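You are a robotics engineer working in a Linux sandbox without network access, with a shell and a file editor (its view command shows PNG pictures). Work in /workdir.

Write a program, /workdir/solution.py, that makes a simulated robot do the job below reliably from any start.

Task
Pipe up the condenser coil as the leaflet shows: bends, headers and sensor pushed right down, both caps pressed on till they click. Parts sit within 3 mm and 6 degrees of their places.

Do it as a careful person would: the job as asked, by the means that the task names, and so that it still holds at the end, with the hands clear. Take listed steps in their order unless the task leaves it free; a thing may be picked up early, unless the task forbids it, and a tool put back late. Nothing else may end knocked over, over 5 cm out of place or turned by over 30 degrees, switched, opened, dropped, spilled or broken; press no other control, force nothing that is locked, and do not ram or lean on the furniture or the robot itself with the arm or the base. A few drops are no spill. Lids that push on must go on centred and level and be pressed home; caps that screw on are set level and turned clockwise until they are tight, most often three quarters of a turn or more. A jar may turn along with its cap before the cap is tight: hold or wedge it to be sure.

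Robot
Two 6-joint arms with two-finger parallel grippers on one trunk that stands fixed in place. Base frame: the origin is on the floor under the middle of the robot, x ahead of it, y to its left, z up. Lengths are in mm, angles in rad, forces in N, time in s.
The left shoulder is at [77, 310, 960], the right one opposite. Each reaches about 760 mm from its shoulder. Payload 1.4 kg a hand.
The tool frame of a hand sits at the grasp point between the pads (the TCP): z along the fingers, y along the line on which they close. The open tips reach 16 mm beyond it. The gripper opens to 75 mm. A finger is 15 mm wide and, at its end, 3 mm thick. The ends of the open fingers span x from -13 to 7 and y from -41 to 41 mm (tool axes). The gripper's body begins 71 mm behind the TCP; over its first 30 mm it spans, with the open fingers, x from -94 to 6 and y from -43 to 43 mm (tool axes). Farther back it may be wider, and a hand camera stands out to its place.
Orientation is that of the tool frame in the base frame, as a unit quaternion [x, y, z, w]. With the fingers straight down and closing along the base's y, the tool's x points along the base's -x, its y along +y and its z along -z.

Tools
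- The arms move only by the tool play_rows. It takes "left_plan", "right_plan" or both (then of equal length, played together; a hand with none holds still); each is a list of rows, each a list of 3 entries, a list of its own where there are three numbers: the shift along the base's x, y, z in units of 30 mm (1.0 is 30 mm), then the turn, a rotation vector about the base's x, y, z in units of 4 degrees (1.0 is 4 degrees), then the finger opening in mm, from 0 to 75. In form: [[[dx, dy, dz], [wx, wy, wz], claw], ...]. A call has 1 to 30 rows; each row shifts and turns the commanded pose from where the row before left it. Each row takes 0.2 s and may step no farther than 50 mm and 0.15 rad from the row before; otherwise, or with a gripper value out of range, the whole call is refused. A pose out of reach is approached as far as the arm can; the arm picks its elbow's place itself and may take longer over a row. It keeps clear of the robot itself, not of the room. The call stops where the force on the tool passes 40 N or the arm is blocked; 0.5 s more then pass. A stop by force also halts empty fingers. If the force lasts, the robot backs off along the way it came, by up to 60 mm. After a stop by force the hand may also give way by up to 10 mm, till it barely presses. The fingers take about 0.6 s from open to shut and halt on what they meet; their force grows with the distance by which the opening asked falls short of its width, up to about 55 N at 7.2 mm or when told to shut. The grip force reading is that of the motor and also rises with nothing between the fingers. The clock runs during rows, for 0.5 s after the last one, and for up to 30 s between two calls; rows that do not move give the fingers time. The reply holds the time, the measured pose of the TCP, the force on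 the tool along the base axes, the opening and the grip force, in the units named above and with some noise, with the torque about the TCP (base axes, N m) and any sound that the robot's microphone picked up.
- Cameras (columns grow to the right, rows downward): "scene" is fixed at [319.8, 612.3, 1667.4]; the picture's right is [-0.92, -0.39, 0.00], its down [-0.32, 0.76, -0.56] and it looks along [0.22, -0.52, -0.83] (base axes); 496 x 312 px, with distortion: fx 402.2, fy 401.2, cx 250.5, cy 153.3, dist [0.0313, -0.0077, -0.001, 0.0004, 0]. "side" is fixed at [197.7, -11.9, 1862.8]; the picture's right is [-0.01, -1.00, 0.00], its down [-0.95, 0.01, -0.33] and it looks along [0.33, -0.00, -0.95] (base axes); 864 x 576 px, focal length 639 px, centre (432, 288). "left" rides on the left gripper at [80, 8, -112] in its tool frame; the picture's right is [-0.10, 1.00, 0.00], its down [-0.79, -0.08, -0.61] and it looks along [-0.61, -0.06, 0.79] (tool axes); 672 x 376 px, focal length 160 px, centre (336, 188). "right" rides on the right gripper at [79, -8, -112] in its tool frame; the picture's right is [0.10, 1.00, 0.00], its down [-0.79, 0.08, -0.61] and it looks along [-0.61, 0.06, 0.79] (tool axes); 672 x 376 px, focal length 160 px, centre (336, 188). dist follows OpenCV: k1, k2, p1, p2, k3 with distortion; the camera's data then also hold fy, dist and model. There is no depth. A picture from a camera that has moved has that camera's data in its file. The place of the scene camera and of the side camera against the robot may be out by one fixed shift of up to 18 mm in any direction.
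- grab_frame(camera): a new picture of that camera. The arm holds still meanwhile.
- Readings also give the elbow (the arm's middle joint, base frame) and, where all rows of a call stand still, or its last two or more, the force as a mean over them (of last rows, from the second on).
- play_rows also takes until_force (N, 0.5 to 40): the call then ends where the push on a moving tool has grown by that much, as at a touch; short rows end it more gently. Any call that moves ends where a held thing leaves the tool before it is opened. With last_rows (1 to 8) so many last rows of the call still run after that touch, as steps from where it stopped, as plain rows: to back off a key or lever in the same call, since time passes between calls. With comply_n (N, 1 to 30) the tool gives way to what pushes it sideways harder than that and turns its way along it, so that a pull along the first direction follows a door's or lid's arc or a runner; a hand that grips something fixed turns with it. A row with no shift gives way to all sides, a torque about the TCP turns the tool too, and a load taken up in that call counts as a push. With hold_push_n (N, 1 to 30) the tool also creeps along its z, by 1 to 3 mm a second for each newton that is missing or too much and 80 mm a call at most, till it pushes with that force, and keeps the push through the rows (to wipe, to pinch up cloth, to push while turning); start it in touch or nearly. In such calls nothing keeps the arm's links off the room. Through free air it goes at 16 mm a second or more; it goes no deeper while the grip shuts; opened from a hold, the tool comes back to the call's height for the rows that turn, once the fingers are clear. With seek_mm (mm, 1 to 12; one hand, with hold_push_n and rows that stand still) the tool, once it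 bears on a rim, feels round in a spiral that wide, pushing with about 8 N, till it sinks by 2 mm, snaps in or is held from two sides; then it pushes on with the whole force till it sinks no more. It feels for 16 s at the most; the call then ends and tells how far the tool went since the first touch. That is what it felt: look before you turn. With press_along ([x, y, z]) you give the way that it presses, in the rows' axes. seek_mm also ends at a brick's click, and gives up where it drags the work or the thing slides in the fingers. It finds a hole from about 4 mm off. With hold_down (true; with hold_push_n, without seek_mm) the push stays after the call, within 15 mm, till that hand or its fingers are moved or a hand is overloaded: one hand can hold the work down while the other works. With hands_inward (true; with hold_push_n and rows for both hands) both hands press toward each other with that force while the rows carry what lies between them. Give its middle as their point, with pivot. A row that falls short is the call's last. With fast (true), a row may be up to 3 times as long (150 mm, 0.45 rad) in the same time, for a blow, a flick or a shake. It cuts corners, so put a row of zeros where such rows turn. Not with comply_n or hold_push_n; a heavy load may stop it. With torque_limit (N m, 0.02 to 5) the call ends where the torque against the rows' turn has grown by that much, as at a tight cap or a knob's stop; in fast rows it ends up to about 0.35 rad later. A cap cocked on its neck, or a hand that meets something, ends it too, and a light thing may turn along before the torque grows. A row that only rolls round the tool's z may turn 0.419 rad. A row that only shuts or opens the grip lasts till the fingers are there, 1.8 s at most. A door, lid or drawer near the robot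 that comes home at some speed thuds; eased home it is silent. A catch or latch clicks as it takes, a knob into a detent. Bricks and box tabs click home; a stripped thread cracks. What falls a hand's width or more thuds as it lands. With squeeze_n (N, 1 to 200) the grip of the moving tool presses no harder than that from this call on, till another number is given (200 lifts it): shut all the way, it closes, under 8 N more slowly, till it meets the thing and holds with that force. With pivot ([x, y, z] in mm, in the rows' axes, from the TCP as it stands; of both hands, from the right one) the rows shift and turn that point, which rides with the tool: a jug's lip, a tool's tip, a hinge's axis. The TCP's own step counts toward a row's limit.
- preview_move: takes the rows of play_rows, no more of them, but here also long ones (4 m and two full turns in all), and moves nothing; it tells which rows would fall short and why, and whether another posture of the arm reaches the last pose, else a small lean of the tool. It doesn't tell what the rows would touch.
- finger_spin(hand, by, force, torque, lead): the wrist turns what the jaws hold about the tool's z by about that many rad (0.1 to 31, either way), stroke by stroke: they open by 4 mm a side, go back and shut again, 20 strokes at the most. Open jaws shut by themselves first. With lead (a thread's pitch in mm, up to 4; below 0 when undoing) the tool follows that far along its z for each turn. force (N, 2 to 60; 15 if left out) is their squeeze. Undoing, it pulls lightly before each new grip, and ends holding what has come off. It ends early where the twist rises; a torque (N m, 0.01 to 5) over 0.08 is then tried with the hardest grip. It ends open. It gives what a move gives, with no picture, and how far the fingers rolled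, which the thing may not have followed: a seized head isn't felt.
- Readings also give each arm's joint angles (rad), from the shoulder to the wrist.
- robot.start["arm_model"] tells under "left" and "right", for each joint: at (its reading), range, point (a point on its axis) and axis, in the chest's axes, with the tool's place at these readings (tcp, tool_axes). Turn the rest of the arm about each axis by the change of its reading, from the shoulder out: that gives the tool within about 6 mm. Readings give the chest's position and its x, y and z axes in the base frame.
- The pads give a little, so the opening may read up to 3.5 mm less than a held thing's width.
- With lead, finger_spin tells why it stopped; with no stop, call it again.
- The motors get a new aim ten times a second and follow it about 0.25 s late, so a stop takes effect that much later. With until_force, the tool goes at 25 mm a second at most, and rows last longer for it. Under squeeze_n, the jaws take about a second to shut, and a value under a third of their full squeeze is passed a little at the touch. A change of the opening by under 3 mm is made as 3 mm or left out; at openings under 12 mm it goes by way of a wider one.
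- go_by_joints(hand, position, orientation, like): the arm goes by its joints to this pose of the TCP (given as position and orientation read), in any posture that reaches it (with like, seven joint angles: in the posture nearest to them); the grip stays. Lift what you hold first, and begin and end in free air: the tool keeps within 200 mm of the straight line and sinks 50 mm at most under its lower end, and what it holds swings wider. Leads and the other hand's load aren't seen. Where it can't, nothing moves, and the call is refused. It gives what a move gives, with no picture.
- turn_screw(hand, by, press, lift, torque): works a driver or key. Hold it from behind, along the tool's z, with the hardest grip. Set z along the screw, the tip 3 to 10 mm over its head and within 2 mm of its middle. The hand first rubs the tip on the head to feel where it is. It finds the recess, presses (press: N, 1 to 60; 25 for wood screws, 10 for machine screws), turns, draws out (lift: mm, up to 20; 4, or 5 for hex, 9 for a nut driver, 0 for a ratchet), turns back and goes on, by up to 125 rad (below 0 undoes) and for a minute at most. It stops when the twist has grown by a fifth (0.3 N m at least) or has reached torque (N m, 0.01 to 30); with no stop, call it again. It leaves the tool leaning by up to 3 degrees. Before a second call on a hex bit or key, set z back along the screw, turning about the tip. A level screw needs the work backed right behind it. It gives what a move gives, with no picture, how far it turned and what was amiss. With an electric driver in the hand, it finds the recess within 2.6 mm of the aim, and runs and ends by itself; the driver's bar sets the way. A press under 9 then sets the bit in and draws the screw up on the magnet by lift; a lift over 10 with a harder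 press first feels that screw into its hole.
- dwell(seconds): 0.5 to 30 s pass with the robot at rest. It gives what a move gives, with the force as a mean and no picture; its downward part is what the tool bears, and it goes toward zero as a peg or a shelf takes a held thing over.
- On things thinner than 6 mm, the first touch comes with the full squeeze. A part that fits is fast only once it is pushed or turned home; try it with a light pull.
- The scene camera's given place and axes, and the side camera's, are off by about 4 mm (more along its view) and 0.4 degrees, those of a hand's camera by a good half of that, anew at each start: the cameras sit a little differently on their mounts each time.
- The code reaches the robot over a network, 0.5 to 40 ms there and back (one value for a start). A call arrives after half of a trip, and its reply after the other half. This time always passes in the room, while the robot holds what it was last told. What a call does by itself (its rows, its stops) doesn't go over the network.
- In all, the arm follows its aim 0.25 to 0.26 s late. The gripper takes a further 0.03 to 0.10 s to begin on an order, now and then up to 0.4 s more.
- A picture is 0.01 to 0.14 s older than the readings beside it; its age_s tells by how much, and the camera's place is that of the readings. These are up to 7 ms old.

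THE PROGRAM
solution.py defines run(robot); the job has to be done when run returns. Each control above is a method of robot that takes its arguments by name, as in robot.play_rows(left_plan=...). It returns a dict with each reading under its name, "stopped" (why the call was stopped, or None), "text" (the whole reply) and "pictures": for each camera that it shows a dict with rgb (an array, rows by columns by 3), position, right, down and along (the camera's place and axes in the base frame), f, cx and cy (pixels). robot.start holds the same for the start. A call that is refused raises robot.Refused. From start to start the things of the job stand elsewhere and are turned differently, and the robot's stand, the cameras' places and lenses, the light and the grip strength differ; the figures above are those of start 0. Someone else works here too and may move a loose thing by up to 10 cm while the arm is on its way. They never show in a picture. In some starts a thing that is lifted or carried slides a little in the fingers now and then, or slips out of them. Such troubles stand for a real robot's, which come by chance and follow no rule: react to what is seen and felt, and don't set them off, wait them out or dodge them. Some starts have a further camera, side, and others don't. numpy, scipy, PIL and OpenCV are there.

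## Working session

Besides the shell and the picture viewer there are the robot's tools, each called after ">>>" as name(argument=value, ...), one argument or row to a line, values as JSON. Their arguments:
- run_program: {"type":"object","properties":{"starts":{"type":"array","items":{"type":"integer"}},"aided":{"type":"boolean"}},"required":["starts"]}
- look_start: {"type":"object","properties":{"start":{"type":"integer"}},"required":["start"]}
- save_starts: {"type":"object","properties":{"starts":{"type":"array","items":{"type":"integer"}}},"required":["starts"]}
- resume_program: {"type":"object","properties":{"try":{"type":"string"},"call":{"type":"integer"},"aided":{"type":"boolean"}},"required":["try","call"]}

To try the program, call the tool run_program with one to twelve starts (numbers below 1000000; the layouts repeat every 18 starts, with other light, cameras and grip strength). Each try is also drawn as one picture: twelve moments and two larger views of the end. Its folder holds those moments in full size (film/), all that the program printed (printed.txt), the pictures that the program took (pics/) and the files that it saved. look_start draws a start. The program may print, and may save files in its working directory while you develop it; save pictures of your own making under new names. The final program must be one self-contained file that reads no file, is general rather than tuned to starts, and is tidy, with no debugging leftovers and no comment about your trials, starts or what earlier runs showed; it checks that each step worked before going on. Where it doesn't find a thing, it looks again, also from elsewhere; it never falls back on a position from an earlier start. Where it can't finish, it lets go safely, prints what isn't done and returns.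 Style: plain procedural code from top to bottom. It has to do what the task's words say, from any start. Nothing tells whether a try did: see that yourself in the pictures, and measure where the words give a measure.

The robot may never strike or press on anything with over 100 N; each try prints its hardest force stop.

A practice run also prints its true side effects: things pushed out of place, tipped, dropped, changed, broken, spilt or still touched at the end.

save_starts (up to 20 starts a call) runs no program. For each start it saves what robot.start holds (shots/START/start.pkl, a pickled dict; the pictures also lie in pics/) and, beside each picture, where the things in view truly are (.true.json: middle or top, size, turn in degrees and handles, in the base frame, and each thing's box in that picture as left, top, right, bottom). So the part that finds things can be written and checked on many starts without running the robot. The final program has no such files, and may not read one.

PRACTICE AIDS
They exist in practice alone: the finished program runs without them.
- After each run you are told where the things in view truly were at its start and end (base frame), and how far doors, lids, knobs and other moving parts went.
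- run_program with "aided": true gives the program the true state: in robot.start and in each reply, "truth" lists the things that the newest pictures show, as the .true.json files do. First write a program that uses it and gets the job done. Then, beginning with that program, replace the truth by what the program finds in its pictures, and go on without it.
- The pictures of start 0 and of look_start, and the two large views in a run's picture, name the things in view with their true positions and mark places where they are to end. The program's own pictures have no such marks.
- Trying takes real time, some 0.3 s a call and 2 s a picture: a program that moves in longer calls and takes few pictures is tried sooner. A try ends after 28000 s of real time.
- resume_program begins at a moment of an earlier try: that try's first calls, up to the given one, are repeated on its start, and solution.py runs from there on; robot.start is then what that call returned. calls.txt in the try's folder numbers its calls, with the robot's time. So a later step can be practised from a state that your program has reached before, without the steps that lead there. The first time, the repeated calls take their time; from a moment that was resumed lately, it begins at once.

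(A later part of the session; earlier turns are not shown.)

```bash
cd /workdir; cat p/c_vision.py p/d_arm.py
```

```text
# ---------------------------------------------------------------- fitting shapes to pictures

SWELL = 0.3  # how far, in pixels, blur and shading may shift all of an outline outwards or inwards


def view(picture):
    U, _, V = np.linalg.svd(np.array([picture['right'], picture['down'], picture['along']]).T)
    return SimpleNamespace(T=frame(U @ V, picture['position']), rgb=np.array(picture['rgb']), blind=[], anchored=False,
                           f=np.array([picture['f'], picture.get('fy', picture['f'])]), dist=picture.get('dist'),
                           c=np.array([picture['cx'], picture['cy']]) - 0.5)


def pixels(v, X):
    """Where points given in the camera's axes appear in its picture."""
    x = X[..., :2] / np.maximum(X[..., 2:], 1.0)
    if v.dist is not None:
        k1, k2, p1, p2, k3 = v.dist
        a, b, r = x[..., 0], x[..., 1], np.minimum((x * x).sum(-1), 2)
        g = 1 + k1 * r + k2 * r ** 2 + k3 * r ** 3
        x = np.stack([a * g + 2 * p1 * a * b + p2 * (r + 2 * a * a), b * g + p1 * (r + 2 * b * b) + 2 * p2 * a * b], -1)
    return x * v.f + v.c


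def sample(image, uv):
    flat = uv.reshape(-1, uv.shape[-2], 2).astype(np.float32)
    parts = [cv2.remap(image, flat[k:k + 30000], None, cv2.INTER_LINEAR, borderMode=cv2.BORDER_REPLICATE)
             for k in range(0, len(flat), 30000)]
    return np.concatenate(parts).reshape(uv.shape[:-1] + image.shape[2:])


def paint(v, shape, T, others, fine):
    """A map of the colour expected at each pixel (plus 16 on the shape itself), and the shape's piece outlines."""
    h, w = v.rgb.shape[:2]
    pieces, own = [*shape, *others, *v.blind], len(shape)
    ends = np.cumsum([0] + [len(X) for _, X in pieces])
    X = np.vstack([X for _, X in pieces])
    W = np.vstack([carry(T, X[:ends[own]]), X[ends[own]:]])
    C = carry(inv(v.T), W)
    uv = pixels(v, C)
    low, high = (pick.reduceat(np.c_[uv, C[:, 2], W[:, 2]], ends[:-1]) for pick in (np.minimum, np.maximum))
    first, last = np.maximum(low[:own, :2].min(0) - 4, 0), np.minimum(high[:own, :2].max(0) + 4, (w, h))
    shown = (low[:, 2] > 12) & (high[:, :2] > first).all(1) & (low[:, :2] < last).all(1)
    beneath = (high[:, 3] - low[:, 3] < 1e-6) | (high[:, 3] < min(low[:own, 3].min(), v.T[2, 3]))
    depth = np.linalg.norm(np.add.reduceat(C, ends[:-1]), axis=1) / np.diff(ends) + 1000 * beneath
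    label, hulls = np.zeros((h * fine, w * fine), np.uint8), []
    for k in sorted(np.flatnonzero(shown), key=lambda k: -depth[k]):
        colour, rim = pieces[k][0], ends[k] + cv2.convexHull(uv[ends[k]:ends[k + 1]].astype(np.float32), returnPoints=False)[:, 0]
        cv2.fillConvexPoly(label, np.round(((uv[rim] + 0.5) * fine - 0.5) * 16).astype(np.int32), int(colour + 16 * (k < own)), 8, 4)
        if k < own and colour != GREY:
            hulls.append((colour, X[rim], uv[rim]))
    return label, hulls


def outline(v, shape, T, others=(), fine=3):
    """Visible edge points, one to a pixel: rows of point (3), pixel (2), normal (2), colour inside and outside."""
    label, hulls = paint(v, shape, T, others, fine)
    rows = [np.zeros((0, 8))]
    for colour, X, uv in hulls:
        side = np.roll(uv, -1, 0) - uv
        length = np.hypot(*side.T) + 1e-9
        run = np.r_[0, np.cumsum(length)]
        t = np.arange(0.5, run[-1], 1.0)
        k = np.searchsorted(run, t) - 1
        a = ((t - run[k]) / length[k])[:, None]
        rows.append(np.c_[X[k] * (1 - a) + np.roll(X, -1, 0)[k] * a, uv[k] + side[k] * a,
                          side[k, 1] / length[k], -side[k, 0] / length[k], np.full(len(k), colour)])
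    o = np.vstack(rows)
    o = o[((o[:, 3:5] > 4) & (o[:, 3:5] < np.array(v.rgb.shape[1::-1]) - 5)).all(1)]
    steps = np.array([-1.6, -0.6, 0.7, 1.5, 2.3])[:, None, None]
    across = ((o[:, 3:5] + steps * o[:, 5:7] + 0.5) * fine).astype(int)
    seen = label[across[..., 1], across[..., 0]]
    beyond = seen[2] % 16
    clean = (seen[:2] == o[:, 7] + 16).all(0) & (seen[2:] % 16 == beyond).all(0) & (beyond != o[:, 7]) & (beyond != HIDDEN)
    sunk = (beyond == SLATE) & (carry(T, o[:, :3])[:, 2] < BLOCK + 0.5)
    return np.c_[o, beyond][clean & ~sunk]


def contrast(o):
    """The change of hue expected across each edge point, or of brightness where the hue is alike.

    Against the pale background brightness counts a little too, as the rim of a shiny part is often dark.
    """
    step = COLOUR[o[:, 7].astype(int)] - COLOUR[o[:, 8].astype(int)]
    hue = step - step.mean(1, keepdims=True)
    size = np.linalg.norm(hue, axis=1, keepdims=True)
    return np.where(size > 35, hue / np.maximum(size, 1) - 0.08 * (o[:, 8:] == GREY), np.sign(step.mean(1, keepdims=True)) / 4)


def edges(v, o, reach):
    """How far along its normal each edge point truly lies, and how strong the edge is there."""
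    d = np.arange(-reach - 1, reach + 1.01, 0.5)
    spots = (o[:, None, 3:5] + d[:, None] * o[:, None, 5:7]).astype(np.float32)
    profile = cv2.remap(v.rgb.astype(np.float32), spots, None, cv2.INTER_CUBIC, borderMode=cv2.BORDER_REPLICATE)
    g = np.einsum('nkc,nc->nk', profile[:, :-2] - profile[:, 2:], contrast(o))
    k = np.argmax(g[:, 1:-1] * np.exp(-0.5 * (d[2:-2] / reach) ** 2), 1) + 1
    a, b, c = (g[np.arange(len(g)), k + step] for step in (-1, 0, 1))
    return d[k + 1] + 0.25 * np.clip((a - c) / np.minimum(a - 2 * b + c, -1e-6), -2, 2), b


def edge_motion(v, T, o):
    """How each edge point moves along its normal with a twist of the shape, and with a swelling of the outline."""
    A = inv(v.T) @ T
    C, n = carry(A, o[:, :3]), o[:, 5:7] * v.f
    g = np.c_[n / C[:, 2:], -(n * C[:, :2]).sum(1) / C[:, 2] ** 2] @ A[:3, :3]
    return np.c_[g, np.cross(o[:, :3], g), np.ones(len(o))]


def fit(views, shape, T, cov, reaches=(4, 3, 2, 1.5, 1.5), others=(), expected=None):
    """Refine a pose from its outlines. cov is the doubt about the expected pose (T if none), in the shape's axes."""
    expected = T if expected is None else expected
    prior = np.zeros((7, 7))
    prior[:6, :6], prior[6, 6] = np.linalg.inv(cov), 1 / SWELL ** 2
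    for reach in reaches:
        seen = [(v, o) for v, o in ((v, outline(v, shape, T, others)) for v in views) if len(o)]
        if not seen:
            return SimpleNamespace(T=expected, cov=cov, score=0.0, count=0, points=0)
        d, strength = np.hstack([edges(v, o, reach) for v, o in seen])
        J = np.vstack([edge_motion(v, T, o) for v, o in seen])
        x, x0 = np.zeros(7), np.r_[untwist(inv(T) @ expected), 0]
        for _ in range(5):
            w = np.clip((strength - 2) / 8, 0, 1) / (1 + ((d - J @ x) / (reach / 5)) ** 2) * 2 / reach ** 2
            H = J.T @ (J * w[:, None]) + prior
            x = np.linalg.solve(H, J.T @ (w * d) + prior @ x0)
        T = T @ twist(x[:6])
    good = (abs(d - J @ x) < 0.6) & (strength > 4)
    return SimpleNamespace(T=T, cov=np.linalg.inv(H)[:6, :6], score=good.mean(), count=good.sum(), points=len(good))


def grid(span, step):
    axes = [np.arange(-(s // step), s // step + 1) * step for s in span]
    return np.stack(np.meshgrid(*axes), -1).reshape(-1, len(span))


def search(v, shape, T, cov, span, step=2, others=(), tries=3):
    """Fit a shape that may lie as far as span from T along each of the world's axes."""
    o = outline(v, shape, T, others)
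    if len(o) < 10:
        return fit([v], shape, T, cov, others=others)
    o = o[::max(1, len(o) // 200)]
    shifts, soft, n = grid(span, step) @ T[:3, :3], cv2.GaussianBlur(v.rgb.astype(np.float32), (0, 0), 1.5), 1.5 * o[:, 5:7]
    uv = pixels(v, carry(inv(v.T) @ T, o[:, :3] + shifts[:, None]))
    merit = np.clip(((sample(soft, uv - n) - sample(soft, uv + n)) * contrast(o)).sum(2), -20, 20).mean(1)
    fits = []
    for _ in range(tries):
        best = shifts[merit.argmax()]
        merit[np.linalg.norm(shifts - best, axis=1) < 2.5 * step] = -99
        fits.append(fit([v], shape, T @ frame(p=best), cov, (4, 3, 3, 2, 1.5, 1.5), others, T))
    return max(fits, key=worth)


def worth(f):
    return f.count * f.score


def hue(rgb):
    return 3 * (rgb - rgb.mean(-1, keepdims=True)) / (rgb.sum(-1, keepdims=True) + 30)


def likeness(v, colour):
    """For each pixel, how much it looks like that colour (0 to 1)."""
    if not hasattr(v, 'like'):
        h = cv2.GaussianBlur(hue(v.rgb.astype(np.float32)), (0, 0), 0.6)
        h -= np.median(h[::4, ::4].reshape(-1, 3), 0)
        size, v.like = np.linalg.norm(h, axis=-1), {}
        for c in (COPPER, RED, BLUE, YELLOW, SLATE):
            ideal = hue(COLOUR[c]).astype(np.float32)
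            full = np.linalg.norm(ideal)
            angle = np.arccos(np.clip(h @ ideal / (size + 1e-6) / full, -1, 1))
            vivid = np.clip(size / full * 2.5 - 0.3, 0, 1) * (np.clip(size / full * 4 - 1.4, 0, 1) if c == BLUE else 1)
            v.like[c] = (255 * vivid * np.exp(-0.5 * (angle / 0.27) ** 2)).astype(np.uint8)
        v.like[GREY] = 255 - np.max([v.like[c] for c in (COPPER, RED, BLUE, YELLOW)], 0)
    return v.like[colour] / np.float32(255)


def coloured(v, shape, T, others):
    """How far the picture has the shape's colours where the shape should show (0 to 1)."""
    label = paint(v, shape, T, others, 1)[0]
    inside = np.concatenate([likeness(v, colour)[label == colour + 16] for colour in (COPPER, RED, BLUE, YELLOW)])
    return inside.sum() / (len(inside) + 1)


def spot_coil(v, centre, span, yaws):
    """A rough pose of the coil, from where its mouths and its five coloured rings match the picture."""
    marks = [(COPPER, m + [0, 0, -5]) for m in MOUTHS] + [(GREY, m + [0, PITCH / 2, -12]) for m in MOUTHS]
    marks += [(colour, p) for colour, c in RINGS for p in ring(c + [0, 0, PLATE], 10.5, n=10)]
    colours, points = np.array([m[0] for m in marks]), np.array([m[1] for m in marks])
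    images, found = {c: likeness(v, c) for c in set(colours)}, []
    for yaw in yaws:
        for places in np.array_split(centre + grid(span, 3), 12):
            uv = pixels(v, carry(inv(v.T), places[:, None] + carry(at(0, 0, 0, yaw), points)))
            merit = sum(sample(image, uv[:, colours == c]).sum(1) for c, image in images.items())
            found.append((merit.max(), at(*places[merit.argmax()], yaw)))
    return max(found, key=lambda f: f[0])[1]


# ---------------------------------------------------------------- the arms

SIDE = {'left': 1, 'right': -1}
UPPER, FORE, WRIST, HAND, OFFSET = 264.0, 252.2, 73.85, 166.45, 43.85
STRAIGHT = 0.24  # the elbow's reading when the arm is stretched
LOW = np.radians([-147, -87, 16.6, -87, 3, -116.5])
HIGH = np.radians([172, 117, 174, 87, 177, 116.5])
BERTH = np.array([0, 0, -90, 0, 18, 0])  # degrees to keep from these limits: the elbow may be straight, the wrist not
STIFFNESS = np.array([80, 80, 80, 10, 10, 10]) * 1000.0  # N mm per rad
FRICTION = np.radians([0.35, 0.75, 0.8, 0.5, 0.4, 0.5])  # how far a joint trails its command
PLAY = np.radians([0.15, 0.04, 0.01, 0.01, 0.02, 0.03])  # how far a link trails its motor
FLEX = np.radians([0, 0.14, -0.14, 0.54, 1.53, 0]) / 1000  # how far a link sags, per N mm of a 1 kg hand
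# The unknowns of an arm: joint offsets, the pose of its base and the pose of its camera on the hand.
USUAL = np.r_[np.radians([0, 0, 0.7, 0, 0, 0]), 0, 0, 0, np.radians([0, -1.05, 0]), np.zeros(6)]
DOUBT = np.r_[np.radians([0.5, 0.4, 0.5, 1.5, 1.5, 2]), 14, 14, 3, np.radians([0.3, 0.3, 0.4]),
              2, 1.7, 1.5, np.radians([0.2, 0.2, 0.2])]
BOW = np.array([0, -0.49, 1, -0.51, 0, 0])  # bends the elbow without turning the hand
SCATTER = spread(0.4, 0.4, 0.35, 0.1, 0.1, 0.08)  # what the model leaves unexplained, at the tool


def shoulder(hand):
    return np.array([60, 300 * SIDE[hand], 960.0])


def bearing_of(hand, T):
    return np.degrees(np.arctan2(*(T[:3, 3] - shoulder(hand))[1::-1]))


def forward(hand, q):
    s, pitch = SIDE[hand], q[1] + q[2] + q[3]
    slopes, links = np.array([q[1], q[1] + q[2] - STRAIGHT, pitch]), np.array([UPPER, FORE, WRIST])
    A = turn('z', -s * q[0])
    R = A @ turn('y', pitch) @ turn('x', -s * (q[4] - np.pi / 2)) @ turn('z', -s * q[5])
    return frame(R, shoulder(hand) + A @ [20 + links @ np.sin(slopes), 0, links @ np.cos(slopes)] + R @ [OFFSET, 0, HAND])


def inverse(hand, T):
    """Joint angles for one pose or many, and the reach that the arm has to spare."""
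    s, R = SIDE[hand], T[..., :3, :3]
    w = T[..., :3, 3] - R @ [OFFSET, 0, HAND] - shoulder(hand)
    bearing = np.arctan2(w[..., 1], w[..., 0])
    c, n = np.cos(bearing)[..., None], np.sin(bearing)[..., None]
    ahead, aside = c * R[..., 0, :] + n * R[..., 1, :], c * R[..., 1, :] - n * R[..., 0, :]
    pitch = np.arctan2(ahead[..., 2], R[..., 2, 2]) % (2 * np.pi)
    r, h = np.hypot(w[..., 0], w[..., 1]) - 20 - WRIST * np.sin(pitch), w[..., 2] - WRIST * np.cos(pitch)
    elbow = np.arccos(np.clip((r * r + h * h - UPPER ** 2 - FORE ** 2) / (2 * UPPER * FORE), -1, 1))
    lift = np.arctan2(r, h) - np.arctan2(FORE * np.sin(elbow), UPPER + FORE * np.cos(elbow))
    q = np.stack([-s * bearing, lift, elbow + STRAIGHT, pitch - lift - elbow - STRAIGHT,
                  np.pi / 2 + s * np.arcsin(np.clip(aside[..., 2], -1, 1)), -s * np.arctan2(aside[..., 0], aside[..., 1])], -1)
    return q, UPPER + FORE - np.hypot(r, h)


def jacobian(hand, q):
    """The tool's twist, in its own axes, for each joint."""
    back = inv(forward(hand, q))
    return np.array([untwist(back @ forward(hand, q + step)) for step in 1e-5 * np.eye(6)]).T / 1e-5


def torques(hand, q, force, point=(0, 0, 0)):
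    """The joint torques of a force (base axes) at a point of the tool."""
    force = forward(hand, q)[:3, :3].T @ force
    return jacobian(hand, q).T @ np.r_[force, np.cross(point, force)]


def pointing(x, y, z, bearing, tilt, roll=0):
    """A tool pose whose fingers lean from straight down towards a bearing; at roll 0 the camera is underneath."""
    return frame(turn('z', np.radians(bearing)) @ turn('y', np.radians(180 - tilt)) @ turn('z', np.radians(roll)), (x, y, z))


def read_pose(hand):
    q = np.delete(np.array(S.reading[hand + '_joint angles']), 2)
    return frame(forward(hand, q)[:3, :3], S.reading[hand + '_position'])


def set_up_arm(hand):
    T = read_pose(hand)
    q = inverse(hand, T)[0]
    S.arms[hand] = SimpleNamespace(
        q=q, command=T, opening=75.0, held=None, model=USUAL.copy(), cov=np.diag(DOUBT ** 2), drift=np.eye(4),
        mount=inv(T) @ view(S.reading['pictures'][hand]).T, slack=np.zeros(6), settled=0, tremor=1.0)


def base_error(hand):
    pivot = frame(p=shoulder(hand))
    return pivot @ twist(S.arms[hand].model[6:12]) @ inv(pivot)


def joint_error(hand, q):
    arm = S.arms[hand]
    return arm.model[:6] + FLEX * torques(hand, q, [0, 0, -9.81], (-44, 0, -120)) - PLAY * arm.slack


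def lost_reach(hand):
    """An arm whose wrist is offset falls short of its readings the more, the straighter it is, and so loses this much reach."""
    model = S.arms[hand].model
    return 190 * abs(model[3] + 0.75 * model[2])


def bowed(hand, q):
    """The joint angles that stand for that shortfall."""
    elbow, k = max(q[2] - STRAIGHT, 0.15), lost_reach(hand) * (1 / UPPER + 1 / FORE)
    return q + BOW * (np.hypot(elbow, k / elbow) - elbow)


def unbowed(hand, q):
    elbow, k = q[2] - STRAIGHT, lost_reach(hand) * (1 / UPPER + 1 / FORE)
    square = max(elbow ** 2, 2 * k)
    return q + BOW * (np.sqrt((square + np.sqrt(abs(square ** 2 - 4 * k * k))) / 2) - elbow)


def tool_pose(hand):
    """Where the tool truly is."""
    arm = S.arms[hand]
    return base_error(hand) @ forward(hand, bowed(hand, arm.q) + joint_error(hand, arm.q)) @ arm.drift


def camera_mount(hand):
    return S.arms[hand].mount @ twist(S.arms[hand].model[12:])


def joints_for(hand, T):
    """The joint readings at which the tool truly is at T."""
    q = inverse(hand, inv(base_error(hand)) @ T @ inv(S.arms[hand].drift))[0]
    return np.clip(unbowed(hand, q - joint_error(hand, q - joint_error(hand, q))), LOW, HIGH)


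def spare_reach(hand, T):
    return inverse(hand, inv(base_error(hand)) @ T)[1] - lost_reach(hand)


def margin(hand, T):
    """How far poses are from the end of the arm's reach (mm) and from the limits of its joints (degrees)."""
    q, reach = inverse(hand, inv(base_error(hand)) @ T)
    q = q - S.arms[hand].model[:6]
    return np.minimum(reach - lost_reach(hand), (np.degrees(np.minimum(q - LOW, HIGH - q)) - BERTH).min(-1))


def take_reading(reading):
    S.reading = reading
    S.heard += [line for line in reading['text'].split('\n') if line.startswith('heard')]
    for hand, arm in S.arms.items():
        arm.q = inverse(hand, read_pose(hand))[0]
        arm.slack = np.clip((commanded(hand) - arm.q) / np.radians(0.1), -1, 1)


def commanded(hand):
    return inverse(hand, S.arms[hand].command)[0]


def play(hand, joints, opening=None, **options):
    """Command these joint angles, one row each. Returns why the call was stopped, if it was."""
    arm = S.arms[hand]
    arm.opening = arm.opening if opening is None else float(opening)
    while joints:
        rows, aim = [], arm.command
        for q in joints[:30]:
            T = forward(hand, np.clip(q, LOW, HIGH))
            T[:3, 3] = aim[:3, 3] + (T[:3, 3] - aim[:3, 3]).round(1)  # as the robot rounds it
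            spin = Rotation.from_matrix(T[:3, :3] @ aim[:3, :3].T).as_rotvec(degrees=True)
            rows.append([((T[:3, 3] - aim[:3, 3]) / 30).tolist(), (spin / 4).tolist(), arm.opening])
            aim = T
        try:
            reading = S.robot.play_rows(**{hand + '_plan': rows}, **options)
        except S.robot.Refused as refusal:
            raise Trouble(f'a move was refused ({refusal})')
        arm.command = aim
        take_reading(reading)
        if reading['stopped'] or 'out of reach' in reading['text']:  # the robot goes on from where it has got to
            arm.command, arm.settled = read_pose(hand), 0
            note('STOP', reading['stopped'] or reading['text'][reading['text'].index('out of reach'):][:150])
        if reading['stopped']:
            return reading['stopped']
        joints = joints[30:] and steps(hand, commanded(hand), joints[30]) + joints[31:]
    return None


def steps(hand, q0, q1, length=30, angle=0.11):
    """Joint angles from q0 to q1, so close that no row moves or turns the tool by more than is given."""
    count = 1
    while True:
        way = np.linspace(q0, q1, count + 1)
        poses = [forward(hand, q) for q in way]
        moves = np.array([untwist(inv(a) @ b) for a, b in zip(poses, poses[1:])])
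        excess = max(np.linalg.norm(moves[:, :3], axis=1).max() / length, np.linalg.norm(moves[:, 3:], axis=1).max() / angle)
        if excess <= 1:
            return list(way[1:])
        count = max(count + 1, int(count * excess))


def glance(hand):
    """A picture from a hand's camera, placed by the arm's model."""
    arm = S.arms[hand]
    v = view(S.robot.grab_frame(camera=hand)['pictures'][hand])
    arm.q, arm.drift = inverse(hand, v.T @ inv(arm.mount))[0], np.eye(4)
    place_view(hand, v)
    return v


def look(hand):
    """A glance. If it shows the coil, its place and the arm's model are corrected by that."""
    arm, v = S.arms[hand], glance(hand)
    mount = camera_mount(hand)
    A = np.hstack([jacobian(hand, arm.q), adjoint(inv(tool_pose(hand)) @ frame(p=shoulder(hand))), adjoint(mount)])
    to_coil = -adjoint(inv(S.coil) @ tool_pose(hand))
    A = to_coil @ A
    cov = A @ arm.cov @ A.T + to_coil @ SCATTER @ to_coil.T
    held, done = held_shape(hand, v.T), [part for part in S.parts if part.done]
    if np.trace(cov[:3, :3]) > 6 ** 2:
        start = spot_coil(v, S.coil[:3, 3], (48, 48, 24), [yaw_of(S.coil)])
        found = fit([v], COIL, start, cov, (6, 5, 4, 3, 2, 2, 1.5, 1.5), standing() + held, S.coil)
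    else:
        found = fit([v], COIL, S.coil, cov, (3, 2, 1.5, 1.5), standing() + held)
    v.anchored = found.score > 0.55 and found.count > 100
    if done and not v.anchored:  # the tubes may be hidden by the parts that are on them
        piped = COIL + [piece for part in done for piece in moved(part.shape, inv(S.coil) @ part.T)]
        found = fit([v], piped, S.coil, cov, (12, 8, 6, 4, 3, 2, 1.5, 1.5), standing(done) + held)
        v.anchored = found.score > 0.6 and found.count > 200
        if found.points: note('piped', found.score, found.count, (found.T - S.coil)[:3, 3])
    if v.anchored:
        gain = arm.cov @ A.T @ np.linalg.inv(cov)
        arm.model = arm.model + gain @ untwist(inv(S.coil) @ found.T)
        arm.cov = arm.cov - gain @ (cov - found.cov) @ gain.T
        arm.drift = inv(tool_pose(hand)) @ S.coil @ inv(found.T) @ v.T @ inv(camera_mount(hand))
        place_view(hand, v)
    return v


def place_view(hand, v):
    T = tool_pose(hand)
    v.T, v.blind = T @ camera_mount(hand), moved(gripper_shape(S.reading[hand + '_width']), T)


def standing(skip=()):
    """The pieces of all parts that are not in a hand, in the world's axes."""
    parts = [part for part in S.parts if part.T is not None and not any(part is other for other in skip)]
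    return [piece for part in parts for piece in moved(part.shape, part.T)]


def scenery(skip=()):
    return standing(skip) + moved(COIL + COIL_BODY, S.coil) + S.fixtures


def held_shape(hand, camera):
    part = S.arms[hand].held
    return moved(part.shape, camera @ part.grip) if part else []
```

```bash
cd /workdir; cat p/e_move.py
```

```text
# ---------------------------------------------------------------- moving without touching

CORNER, CELL, CELLS = np.array([100, -750]), 2.0, (450, 750)
GAPS = (0, 2, 4, 6, 8, 12)
NEVER = -1000.0
LENS = np.array([80.0, 0, -112])
TREMOR = np.radians([0.3, 0.95, -0.85, 0.3, -0.35, 0.35])  # about each joint's friction, phased so that the tool moves little


def gripper_points(opening):
    """Points on the fingers, the body and the camera, in the tool's axes."""
    points = []
    for z in np.r_[16:-20:-4, -20:-61:-8]:
        front, back, t, u = (np.interp(-z, -FINGER[:, 0], column) for column in FINGER[:, 1:].T)
        for a in np.linspace(0, 1, int((front - back) / 8) + 2):
            points += [[front + (back - front) * a, s * (opening / 2 + y), z] for y in (0, t + (u - t) * a) for s in (1, -1)]
    points += [[x, y, z] for x in np.linspace(-94, 6, 9) for y in np.linspace(-43, 43, 8) for z in (-68, -85)
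               if z == -68 or x in (-94, 6) or abs(y) == 43]
    points += [p for z in (-105, -130, -160, -190, -220) for p in ring((-44, 0, z), 30, n=12)]
    points += [[x, 0, z] for x in range(-10, 80, 10) for z in (-130, -120)]
    camera = np.array([[0, 1, 0], [-0.79, 0, -0.61], [-0.61, 0, 0.79]])
    points += [LENS + np.array([a, b, c]) @ camera for a in np.linspace(-24, 24, 7) for b in (-16, -8, 0, 8, 16)
               for c in (-32, -24, -16, -8, 0) if b == -16 or c == 0]
    return np.array(points)


def relief(skip=(), taking=()):
    """Height maps of the table with all that is on it, grown by each of the GAPS.

    The sensor falls over at a touch, so it is grown three times as much unless it is to be taken.
    """
    frail = [part for part in S.parts if part.kind == 'sensor' and part.T is not None and not part.seated
             and not any(part is other for other in [*skip, *taking])]
    firm = height_map(scenery(skip) + moved(LEAFLET, S.coil), TABLE)
    wary = height_map([piece for part in frail for piece in moved(part.shape, part.T)], 0)
    return [np.maximum(grown(firm, gap), grown(wary, 3 * gap)) for gap in GAPS]


def height_map(pieces, floor):
    """The rack and the holders are drawn a little low, as the fingertips may brush them."""
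    heights = np.full(CELLS, floor, np.float32)
    for top, X in sorted(((X[:, 2].max() - 2 * (colour == SLATE), X) for colour, X in pieces), key=lambda piece: piece[0]):
        uv = ((X[:, :2] - CORNER)[:, ::-1] / CELL * 16).astype(np.int32)
        cv2.fillConvexPoly(heights, cv2.convexHull(uv), float(top), 8, 4)
    return heights


def grown(heights, gap):
    return cv2.dilate(heights, cv2.getStructuringElement(cv2.MORPH_ELLIPSE, (gap + 1, gap + 1))) + gap


def least_gap(maps, W):
    """For each row of points, the widest of the GAPS that they keep, or -5 if they touch."""
    i, j = np.moveaxis(np.clip(np.round((W[..., :2] - CORNER) / CELL).astype(int), 0, np.array(CELLS) - 1), -1, 0)
    gaps = np.full(len(W), -5.0)
    for gap, heights in zip(GAPS, maps):
        gaps[(W[..., 2] > heights[i, j]).all(1)] = gap
    return gaps


def clearance(maps, poses, points):
    """The same for points that ride with each of these poses."""
    return np.concatenate([least_gap(maps, points @ some[:, :3, :3].transpose(0, 2, 1) + some[:, None, :3, 3])
                           for some in np.array_split(poses, len(poses) // 300 + 1)])


def in_sight(maps, poses, spot):
    """For each tool pose, how free the camera's view is of a spot given in the tool's axes (0 to 1)."""
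    lines = [np.linspace(np.add(spot, (0, y, 0)), LENS + (0, y, 0), 26)[5:] for y in (-9, 0, 9)]
    return np.mean([np.interp(clearance(maps, poses, line), [-5, 0, 4], [0, 0.7, 1]) for line in lines], 0)


def reach_merit(hand, poses, lifts=(0, 20)):
    """How well tool poses suit an arm; far below 0 if not at all."""
    reach = np.min([margin(hand, up(z) @ poses) for z in lifts], 0)
    wrist = poses[:, :3, 3] + poses[:, :3, :3] @ [-OFFSET, 0, -HAND]
    return np.where((reach > -1) & (wrist[:, 1] * SIDE[hand] > -80), np.interp(reach, [-1, 2, 8, 20], [-200, 0, 20, 30]), NEVER)


def fitness(hand, poses, maps, points):
    """The same, together with the room that these points of the hand have."""
    merit = reach_merit(hand, poses)
    ok = merit > NEVER
    merit[ok] += np.interp(clearance(maps, poses[ok], points), [-5, 0, 2, 4, 8], [NEVER, -25, 0, 15, 22])
    return merit


def hand_points(hand):
    arm = S.arms[hand]
    load = [X[::4] for _, X in held_shape(hand, camera_mount(hand))]
    return np.vstack([gripper_points(max(arm.opening, S.reading[hand + '_width']))] + load)


def rest_pose(hand):
    return pointing(330, 370 * SIDE[hand], 1010, 0, 10)


def raised(hand, T, height):
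    """T lifted by that height, and drawn towards the shoulder as far as is needed to stay in reach."""
    inward = (shoulder(hand) - T[:3, 3]) * [1, 1, 0]
    options = np.array([frame(p=inward / np.linalg.norm(inward) * d + [0, 0, height]) @ T for d in range(0, 200, 10)])
    return options[np.argmax(spare_reach(hand, options) > 3)]


def free_way(hand, T, lifts):
    """The lowest way to T that keeps clear of everything, even if the arm sags on it."""
    maps, points, here, best = relief(), hand_points(hand), tool_pose(hand), None
    for first, last in sorted(((a, b) for a in lifts for b in lifts), key=sum):
        stops = [raised(hand, pose, height) for pose, height in ((here, first), (T, last)) if height] + [T]
        way = [commanded(hand)]
        for stop in stops:
            way += steps(hand, way[-1], joints_for(hand, stop))
        error = base_error(hand), joint_error(hand, way[-1])
        fine = np.array([error[0] @ forward(hand, bowed(hand, q) + error[1]) for a, b in zip(way, way[1:]) for q in np.linspace(a, b, 5)[1:]])
        from_ends = np.minimum(*(np.linalg.norm(fine[:, :3, 3] - end[:3, 3], axis=1) for end in (here, T)))
        sagged = np.array([up(-sag) for sag in np.clip(from_ends / 2 - 5, 8, 30)]) @ fine
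        gaps = np.minimum(clearance(maps, fine, points), clearance(maps, sagged, points) + 6)
        lack = np.maximum(np.minimum(from_ends / 3 - 5, 12) - gaps, 0).sum()
        if best is None or lack < best[0]:
            best = lack, way[1:]
            worst = fine[(np.minimum(from_ends / 3 - 5, 12) - gaps).argmax()], first, last  # DEV
        if lack == 0:
            break
    if best[0] > 0: W = carry(worst[0], points); g = least_gap(maps, W[:, None]); note('lack', best[0], worst[1:], worst[0][:3, 3], g.min(), W[g == g.min()].mean(0))
    return best[1]


def travel(hand, T, opening=None):
    """Take the tool to T through free air. If it is stopped, it rises and tries a higher way."""
    arm = S.arms[hand]
    for lifts in ((0, 30, 70, 120, 200), (70, 120, 200)):
        way = free_way(hand, T, lifts)
        arm.drift, arm.settled, arm.tremor = np.eye(4), 0, 1.0
        if not play(hand, eased(way), opening):
            return
        glide(hand, raised(hand, tool_pose(hand), 50))
        check_hold(hand)
    raise Trouble('a move was stopped')


def check_hold(hand):
    if S.arms[hand].held and S.reading[hand + '_width'] < 6:
        raise Trouble('the part is not in the hand')


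def use(hand):
    """Park the hand that was last at work, unless it is this one."""
    if S.busy not in (hand, None):
        travel(S.busy, rest_pose(S.busy))
    S.busy = hand


def eased(way):
    """The same way with a gentle end, and a pause in which the arm comes to rest."""
    slowing = [0.4 * way[-2] + 0.6 * way[-1], 0.1 * way[-2] + 0.9 * way[-1]] if len(way) > 1 else []
    return way[:-1] + slowing + way[-1:] * 4


def trembling(way, first, last):
    sizes = np.linspace(first, last, len(way))
    return [q + (-1) ** k * size * TREMOR for k, (q, size) in enumerate(zip(way, sizes))]


def glide(hand, T, step=3, force=0, point=(0, 0, 0)):
    """A short straight move. A tremor that fades at its end keeps the joints from sticking short of T.

    With a force, each joint is commanded as far ahead as it will yield when that point of the tool presses down.
    """
    arm = S.arms[hand]
    arm.slack = np.zeros(6)
    goal = joints_for(hand, T)
    goal = goal + torques(hand, goal, [0, 0, -force], point) / STIFFNESS
    way = steps(hand, commanded(hand), goal, step, 0.04)
    way = way + [goal] * (len(way) % 2)
    least, some, most = arm.tremor * np.array([0.6, 1.4, 1.8])
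    stopped = play(hand, trembling(way, some, most) + trembling([goal] * 14, most, least) + [goal])
    arm.slack = np.zeros(6)
    return stopped


def miss(hand, T, point):
    return carry(tool_pose(hand), point) - carry(T, point)


def settle(hand, T, point, within=1.5, tries=4, height=4):
    """Glide to T in free air. Where the arm comes to rest is taken for its command, which cancels its sag."""
    arm = S.arms[hand]
    if margin(hand, T @ inv(arm.drift)) < -4:
        raise Trouble('a pose is out of reach')
    for _ in range(tries):
        stopped = glide(hand, T)
        if stopped and arm.tremor == 1 and not arm.held:  # fingertips that brush the table make much of the tremor
            arm.tremor = 0.5
            stopped = glide(hand, T)
        if stopped or np.linalg.norm(miss(hand, T, point)) > 35:
            arm.command, arm.settled = read_pose(hand), 0
            raise Trouble('the arm is held up')
        trust, arm.settled = max(0.9 / (1 + arm.settled), 0.3), arm.settled + 1
        arm.command = forward(hand, arm.q * trust + commanded(hand) * (1 - trust))
        error = miss(hand, T, point)
        note('settle', error)
        if np.hypot(*error[:2]) < within and abs(error[2]) < height:
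            break


def set_fingers(hand, opening):
    play(hand, [commanded(hand)] * 2, opening)
    return S.reading[hand + '_width']
```

```bash
cd /workdir; cat p/f_survey.py
```

```text
# ---------------------------------------------------------------- finding the things

STEP = 4.0
NEAR, FAR = np.array([290, -560, TABLE + 4]), np.array([860, 600, 944])  # the corners of the space that is searched
COUNT = {'bend': 10}
TURNS = {'bend': (0, 180), 'inlet header': (0, 180), 'outlet header': (0, 180)}  # the other parts are round
UPRIGHT = {  # how high a part's foot may be, how it may be turned, and how much of its outline has to fit
    'bend': (3, range(0, 180, 10), 0.55),
    'inlet header': (5, range(0, 180, 3), 0.5),
    'outlet header': (5, range(0, 180, 3), 0.5),
    'red cap': (0, [0], 0.65),
    'blue cap': (0, [0], 0.65),
    'sensor': (0, [0], 0.6),
}


def survey_poses(hand, again):
    """Three views of the coil, which show how the arm errs, and three of the table; or other views of the table."""
    (x, y), s = S.coil[:2, 3], SIDE[hand]
    if again:
        return [pointing(350, y / 2 + s * 130, 960, -s * 10, 5), pointing(560, y + s * 250, 960, -s * 20, 30),
                pointing(640, y + s * 410, 930, -s * 20, 35), pointing(480, s * 450, 960, s * 10, 20)]
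    return [pointing(x - 110, y + s * 110, 960, -s * 20, 35), pointing(x - 60, y + s * 90, 950, -s * 15, 45, 80),
            pointing(x - 90, y + s * 60, 950, -s * 20, 45, -70), pointing(490, y / 2 + s * 110, 980, -s * 15, 26),
            pointing(600, y + s * 330, 950, 0, 40), pointing(420, y / 2 + s * 330, 1000, 0, 18)]


def fixed_views():
    """Pictures from the fixed cameras, each placed by how it sees the coil."""
    views = []
    for name in [name for name in ('scene', 'side') if name in S.robot.start['pictures']]:
        v = view(S.robot.grab_frame(camera=name)['pictures'][name])
        A = adjoint(inv(S.coil) @ v.T)
        start = spot_coil(v, S.coil[:3, 3], (18, 18, 0), [yaw_of(S.coil)])
        found = fit([v], COIL, start, A @ spread(6, 6, 8, 0.4, 0.4, 0.4) @ A.T, (2, 1.5, 1.5), standing(), S.coil)
        v.T = S.coil @ inv(found.T) @ v.T
        views.append(v)
    return views


def tour(again=False):
    views = []
    for hand in SIDE:
        use(hand)
        for T in survey_poses(hand, again):
            options = np.array([raised(hand, T, height) for height in (0, 20, 40, 60)])
            travel(hand, options[clearance(relief(), up(-15) @ options, gripper_points(75)).argmax()], 75)
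            views.append(look(hand))
            keep('s', views[-1])
    use(None)
    return views + fixed_views()


def close_views(hand, place, more=()):
    """Pictures of a place from three sides, as near and as unhindered as can be. more are further pieces to keep clear of."""
    views, maps, points = [], relief(), gripper_points(75)
    safe = [np.maximum(heights, grown(height_map(more, 0), gap)) for heights, gap in zip(maps, GAPS)]
    use(hand)
    for side in (-50, 0, 50):
        options = []
        for spot in ((60, 0, 10), (45, 0, 40), (35, 0, 75), (35, 0, 120)):
            poses = np.array([pointing(*place, bearing_of(hand, frame(p=place)) + side + b, tilt) @ frame(p=np.negative(spot))
                              for b in (-16, 0, 16) for tilt in (5, 20, 35, 50)])
            options += zip(fitness(hand, up(-12) @ poses, safe, points) + 50 * in_sight(maps, poses, spot) - spot[2] / 5, poses)
        merit, T = max(options, key=lambda option: option[0])
        if merit > NEVER / 2:
            travel(hand, T, 75)
            views.append(look(hand))
            keep('close', views[-1])
    return views


def colour_volume(views, colours, low, high, step=STEP):
    """For each small cell of a box, how far the views agree that it has each colour, where no known thing is in the way."""
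    x, y = np.meshgrid(np.arange(low[0], high[0], step), np.arange(low[1], high[1], step), indexing='ij')
    heights = np.arange(low[2], high[2], step)
    total = {c: np.zeros((len(heights),) + x.shape, np.float32) for c in colours}
    weight = np.full((len(heights),) + x.shape, 0.3, np.float32)
    for v in views:
        images, free = {c: likeness(v, c) for c in colours}, []
        for coil in (COIL + COIL_BODY, COIL):
            free.append((paint(v, moved(coil, S.coil) + standing(), np.eye(4), [], 1)[0] == 0).astype(np.float32))
            free[-1][[0, -1]] = free[-1][:, [0, -1]] = 0
        free = [cv2.erode(mask, np.ones((5, 5))) for mask in free]
        for k, z in enumerate(heights):
            C = carry(inv(v.T), np.dstack([x, y, np.full(x.shape, z)]))
            uv = pixels(v, C)
            trust = sample(free[int(z > MOUTH + PLATE)], uv) * (C[..., 2] > 20) / (1 + (C[..., 2] / v.f[0] / 2.5) ** 4)
            weight[k] += trust
            for c in colours:
                total[c][k] += trust * sample(images[c], uv)
    x, y = x - S.coil[0, 3], y - S.coil[1, 3]
    weight[:, (x > 115) & (y > -200) & (y < 250) | (x > 190) & (abs(y) < 300)] = np.inf  # the leaflet has these colours too
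    return SimpleNamespace(low=np.array(low), step=step, share={c: np.moveaxis(total[c] / weight, 0, 2) for c in colours})


def skeleton(shape):
    """Weighted, coloured points: along the middle of a shape, and beside it, where that colour should be lacking."""
    marks = []
    for colour, X in shape:
        a, b = X[:len(X) // 2].mean(0), X[len(X) // 2:].mean(0)
        count = int(round(np.linalg.norm(b - a) / 6))
        for t in (np.arange(count) + 0.5) / max(count, 1) if colour not in (GREY, BLACK) else ():
            middle, radius = a + (b - a) * t, np.linalg.norm(X[0] - a)
            marks += [[1, colour, *middle]]
            marks += [[-0.12, colour, *p] for p in ring(middle, radius + 9, (b - a) / np.linalg.norm(b - a), 6)]
    marks = np.array(marks)
    colours = set(marks[:, 1])
    for colour in colours:
        own = marks[:, 1] == colour
        marks[own, 0] /= (marks[own, 0] > 0).sum() * len(colours)
    return marks


def colours_of(kinds):
    return sorted({int(colour) for kind in kinds for colour in skeleton(SHAPES[kind])[:, 1]})


def upright_matches(volume, kind):
    """The places that suit a part standing on the table or in a holder, as (merit, pose)."""
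    (foot, yaws, _), marks, pad = UPRIGHT[kind], skeleton(SHAPES[kind]), 32
    padded = {c: np.pad(np.moveaxis(volume.share[c], 2, 0), ((0, 0), (pad, pad), (pad, pad))) for c in colours_of([kind])}
    nz, nx, ny = np.subtract(padded[marks[0, 1]].shape, (0, 2 * pad, 2 * pad))
    merits = np.zeros((len(yaws), nx, ny), np.float32)
    for merit, yaw in zip(merits, yaws):
        cells = np.round(carry(at(0, 0, TABLE + foot - NEAR[2], yaw), marks[:, 2:]) / STEP).astype(int)
        for (weight, colour), (i, j, k) in zip(marks[:, :2], cells):
            merit += weight * padded[colour][np.clip(k, 0, nz - 1), pad + i:pad + i + nx, pad + j:pad + j + ny]
    best, which = merits.max(0), merits.argmax(0)
    peaks = np.argwhere((best == cv2.dilate(best, np.ones((9, 9)))) & (best > 0.36))
    return [(best[i, j], at(NEAR[0] + i * STEP, NEAR[1] + j * STEP, TABLE + foot, yaws[which[i, j]])) for i, j in peaks]


def tumbled_matches(volume, kind):
    """The same for a part that lies any way round, best first: random poses through likely cells, bred by selection."""
    marks, colour, count = skeleton(SHAPES[kind]), colours_of([kind])[-1], 1200
    seeds = marks[(marks[:, 0] > 0) & (marks[:, 1] == colour), 2:]
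    soft = ndimage.uniform_filter(volume.share[colour], 3)
    peaks = np.argwhere((soft == ndimage.maximum_filter(soft, 7)) & (soft > 0.25))
    found = []
    for peak in sorted(peaks, key=lambda cell: -soft[tuple(cell)])[:10]:
        R = Rotation.from_quat(S.random.normal(size=(count, 4))).as_matrix()
        p = volume.low + peak * volume.step - np.einsum('nij,nj->ni', R, S.random.choice(seeds, count) - middle_of(kind))
        for size in (1, 1, 0.7, 0.5, 0.3, 0.2, 0.1, 0):
            cells = ((marks[:, 2:] - middle_of(kind)) @ R.transpose(0, 2, 1) + p[:, None] - volume.low) / volume.step
            merit = sum(marks[marks[:, 1] == c, 0] @ ndimage.map_coordinates(volume.share[c], cells[:, marks[:, 1] == c].T, order=1)
                        for c in colours_of([kind]))
            keep_on = np.repeat(np.argsort(-merit)[:40], count // 40)
            R = Rotation.from_rotvec(S.random.normal(0, 0.2 * size, (count, 3))).as_matrix() @ R[keep_on]
            p = S.random.normal(0, 3 * size, (count, 3)) + p[keep_on]
        found.append((merit.max(), frame(R[0], p[0] - R[0] @ middle_of(kind))))
    return sorted(found, key=lambda match: -match[0])


def middle_of(kind):
    return np.mean([X.mean(0) for colour, X in SHAPES[kind] if colour not in (GREY, BLACK)], 0)


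def find_fixtures(views):
    """The slate-coloured rack and holders, as rows of small boxes."""
    slate = (colour_volume(views, [SLATE], (*NEAR[:2], BLOCK), (*FAR[:2], BLOCK + 1)).share[SLATE][..., 0] > 0.4).astype(np.uint8)
    slate = cv2.morphologyEx(cv2.morphologyEx(slate, cv2.MORPH_CLOSE, np.ones((3, 3))), cv2.MORPH_OPEN, np.ones((3, 3)))
    count, label = cv2.connectedComponents(slate)
    boxes = []
    for k in range(1, count):
        (x, y), size, yaw = cv2.minAreaRect(np.argwhere(label == k).astype(np.float32) * STEP)
        if size[0] * size[1] > 900:
            xs, ys = (np.linspace(-side / 2, side / 2, int(side / 22) + 2) for side in size)
            tiles = [box(SLATE, (a, b, TABLE), (c, d, BLOCK))[0] for a, c in zip(xs, xs[1:]) for b, d in zip(ys, ys[1:])]
            boxes += moved(tiles, at(NEAR[0] + x, NEAR[1] + y, 0, yaw))
    return boxes


def missing(kind):
    return COUNT.get(kind, 1) - sum(part.kind == kind for part in S.parts)


def new_part(kind, T, seated=False):
    S.parts.append(SimpleNamespace(kind=kind, shape=SHAPES[kind], T=T, seated=seated, done=False))
    return S.parts[-1]


def forget(part):
    S.parts = [other for other in S.parts if other is not part]


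def near_hand(place):
    return 'left' if place[1] > 0 else 'right'


def nearest(views, place, count):
    """Of the views that show a place, those that show it largest."""
    def size(v):
        C = carry(inv(v.T), place)
        inside = C[2] > 0 and (abs(pixels(v, C) - v.c) < v.c - 20).all()
        return inside * v.f[0] / np.linalg.norm(C)

    return sorted(views, key=size, reverse=True)[:count]


def find_upright(views):
    """Find the loose parts that stand upright, the large ones first. Returns those that fit too poorly to be kept."""
    S.parts, doubtful = [part for part in S.parts if part.seated], []
    for kinds in (('inlet header', 'outlet header'), ('bend', 'red cap', 'blue cap', 'sensor')):
        kinds = list(filter(missing, kinds))
        volume = kinds and colour_volume(views, colours_of(kinds), NEAR, (*FAR[:2], 842))
        for kind in kinds:
            for merit, T in sorted(upright_matches(volume, kind), key=lambda match: -match[0]):
                if missing(kind) and all(apart(SHAPES[kind], T, part) > 10 for part in S.parts):
                    new_part(kind, T).merit = merit
    S.fixtures = find_fixtures(views)
    for part in [part for part in S.parts if not part.seated]:
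        f = fit(nearest(views, part.T[:3, 3], 8), part.shape, part.T, resting(part.T, 3, 2, 5), (2, 1.5, 1.5), scenery([part]))
        part.T, part.score = f.T, f.score
        if f.score < UPRIGHT[part.kind][2]:
            note('doubtful', part.kind, part.merit, f.score, f.T[:3, 3])
            forget(part)
            doubtful += [part] if f.score > 0.35 else []
    return doubtful


def levelled(kind, T):
    """The nearest pose in which a part stands or lies flat."""
    above = T[2, :3]
    flat = above * (abs(above) == abs(above).max() if kind in TURNS or abs(above[2]) > 0.7 else [1, 1, 0])
    return T @ frame(p=middle_of(kind)) @ twist(np.r_[0, 0, 0, np.cross(flat / np.linalg.norm(flat), above)]) @ frame(p=-middle_of(kind))


def fit_tumbled(views, kind, place):
    """The best fit of a part that lies any way round near a place, or None."""
    shape, others, reaches, closest = SHAPES[kind], scenery(), (5, 4, 3, 2, 1.5, 1.5), nearest(views, place, 3)
    span = 25 + max(np.linalg.norm(X - middle_of(kind), axis=1).max() for _, X in shape)
    volume = colour_volume(nearest(views, place, 7), colours_of([kind]), np.maximum(place - span, NEAR - 3), place + span, 3)
    starts = [T for _, T in tumbled_matches(volume, kind)[:4]]
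    if not starts:
        return None
    if kind in TURNS:
        starts += [levelled(kind, T) for T in starts]
    else:  # the colours of a short part do not tell which way it points
        turns = [np.eye(3), turn('x', np.pi)] + [turn('z', a) @ turn('x', np.pi / 2) for a in np.radians(range(0, 360, 30))]
        starts = [frame(R, carry(starts[0], middle_of(kind)) - R @ middle_of(kind)) for R in turns]
    best = max((fit(closest, shape, T, spread(4, 4, 4, 10, 10, 10), reaches, others) for T in starts), key=worth)
    T = levelled(kind, best.T)
    flat = fit(closest, shape, T, resting(T, 3, 3, 5), reaches, others)
    note('stray', kind, best.score, best.count, best.T[:3, 3], best.T[2, :3], 'flat', flat.score, flat.count)
    best = flat if 1.15 * worth(flat) > worth(best) else best
    for v in closest: keep('stray', v, Tp=best.T, kind=kind)
    best.T = up(max(TABLE - min(X[:, 2].min() for _, X in moved(shape, best.T)), 0)) @ best.T
    return best


def look_into(views, kind, T):
    """Look closely at where a part may lie, and keep it if it fits well. Returns it in a list if it fits poorly."""
    place = carry(T, middle_of(kind))
    views += close_views(near_hand(place), place, moved(SHAPES[kind], up(10) @ T))
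    f = fit_tumbled(views, kind, place)
    if f and f.score > 0.5 and f.count > 40 and all(apart(SHAPES[kind], f.T, other) > 7 for other in S.parts):
        part = new_part(kind, f.T)
        if f.score < 0.62:
            forget(part)
            return [part]
    return []


def find_stray(views, kind):
    """Look into the places where a missing part may lie, until it is found. Returns the doubtful finds."""
    seen, doubtful = [], []
    for merit, T in tumbled_matches(colour_volume(views, colours_of([kind]), NEAR, FAR), kind):
        place = carry(T, middle_of(kind))
        if missing(kind) and merit > 0.25 and len(seen) < 2 + missing(kind) and all(np.linalg.norm(place - p) > 25 for p in seen):
            note('maybe', kind, merit, place)
            seen.append(place)
            doubtful += look_into(views, kind, T)
    return doubtful


def apart(shape, T, part):
    """The least distance between the middle lines of a shape and of a part."""
    a, b = (carry(pose, marks[marks[:, 0] > 0, 2:]) for pose, marks in ((T, skeleton(shape)), (part.T, skeleton(part.shape))))
    return np.linalg.norm(a[:, None] - b, axis=2).min()


def resting(T, sideways, height, yaw):
    """The doubt, in its own axes, about the pose of something that rests on a level surface."""
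    A = adjoint(frame(T[:3, :3].T))
    return A @ spread(sideways, sideways, height, 0.4, 0.4, yaw) @ A.T


def survey(jobs):
    """Find all loose parts afresh; any that are missing are sought in their seats, from elsewhere and in any pose."""
    views = tour()
    doubtful = find_upright(views)
    for job in jobs:
        if missing(job.kind) and job.tries and not job.part and (job.clicked or not job.on):
            job.part = new_part(job.kind, job.seat, True)
            confirm(views, job)
    if any(map(missing, SHAPES)):
        views += tour(again=True)
        doubtful = find_upright(views)
    note('survey', [(kind, missing(kind)) for kind in SHAPES if missing(kind)], *['%s %.2f %.2f' % (p.kind[:3], p.merit, p.score) for p in S.parts if not p.seated])
    for kind in filter(missing, ('inlet header', 'outlet header', 'bend', 'red cap', 'blue cap', 'sensor')):
        doubtful = find_stray(views, kind) + doubtful
    for part in doubtful:
        if missing(part.kind) and all(apart(part.shape, part.T, other) > 10 for other in S.parts):
            S.parts.append(part)
```

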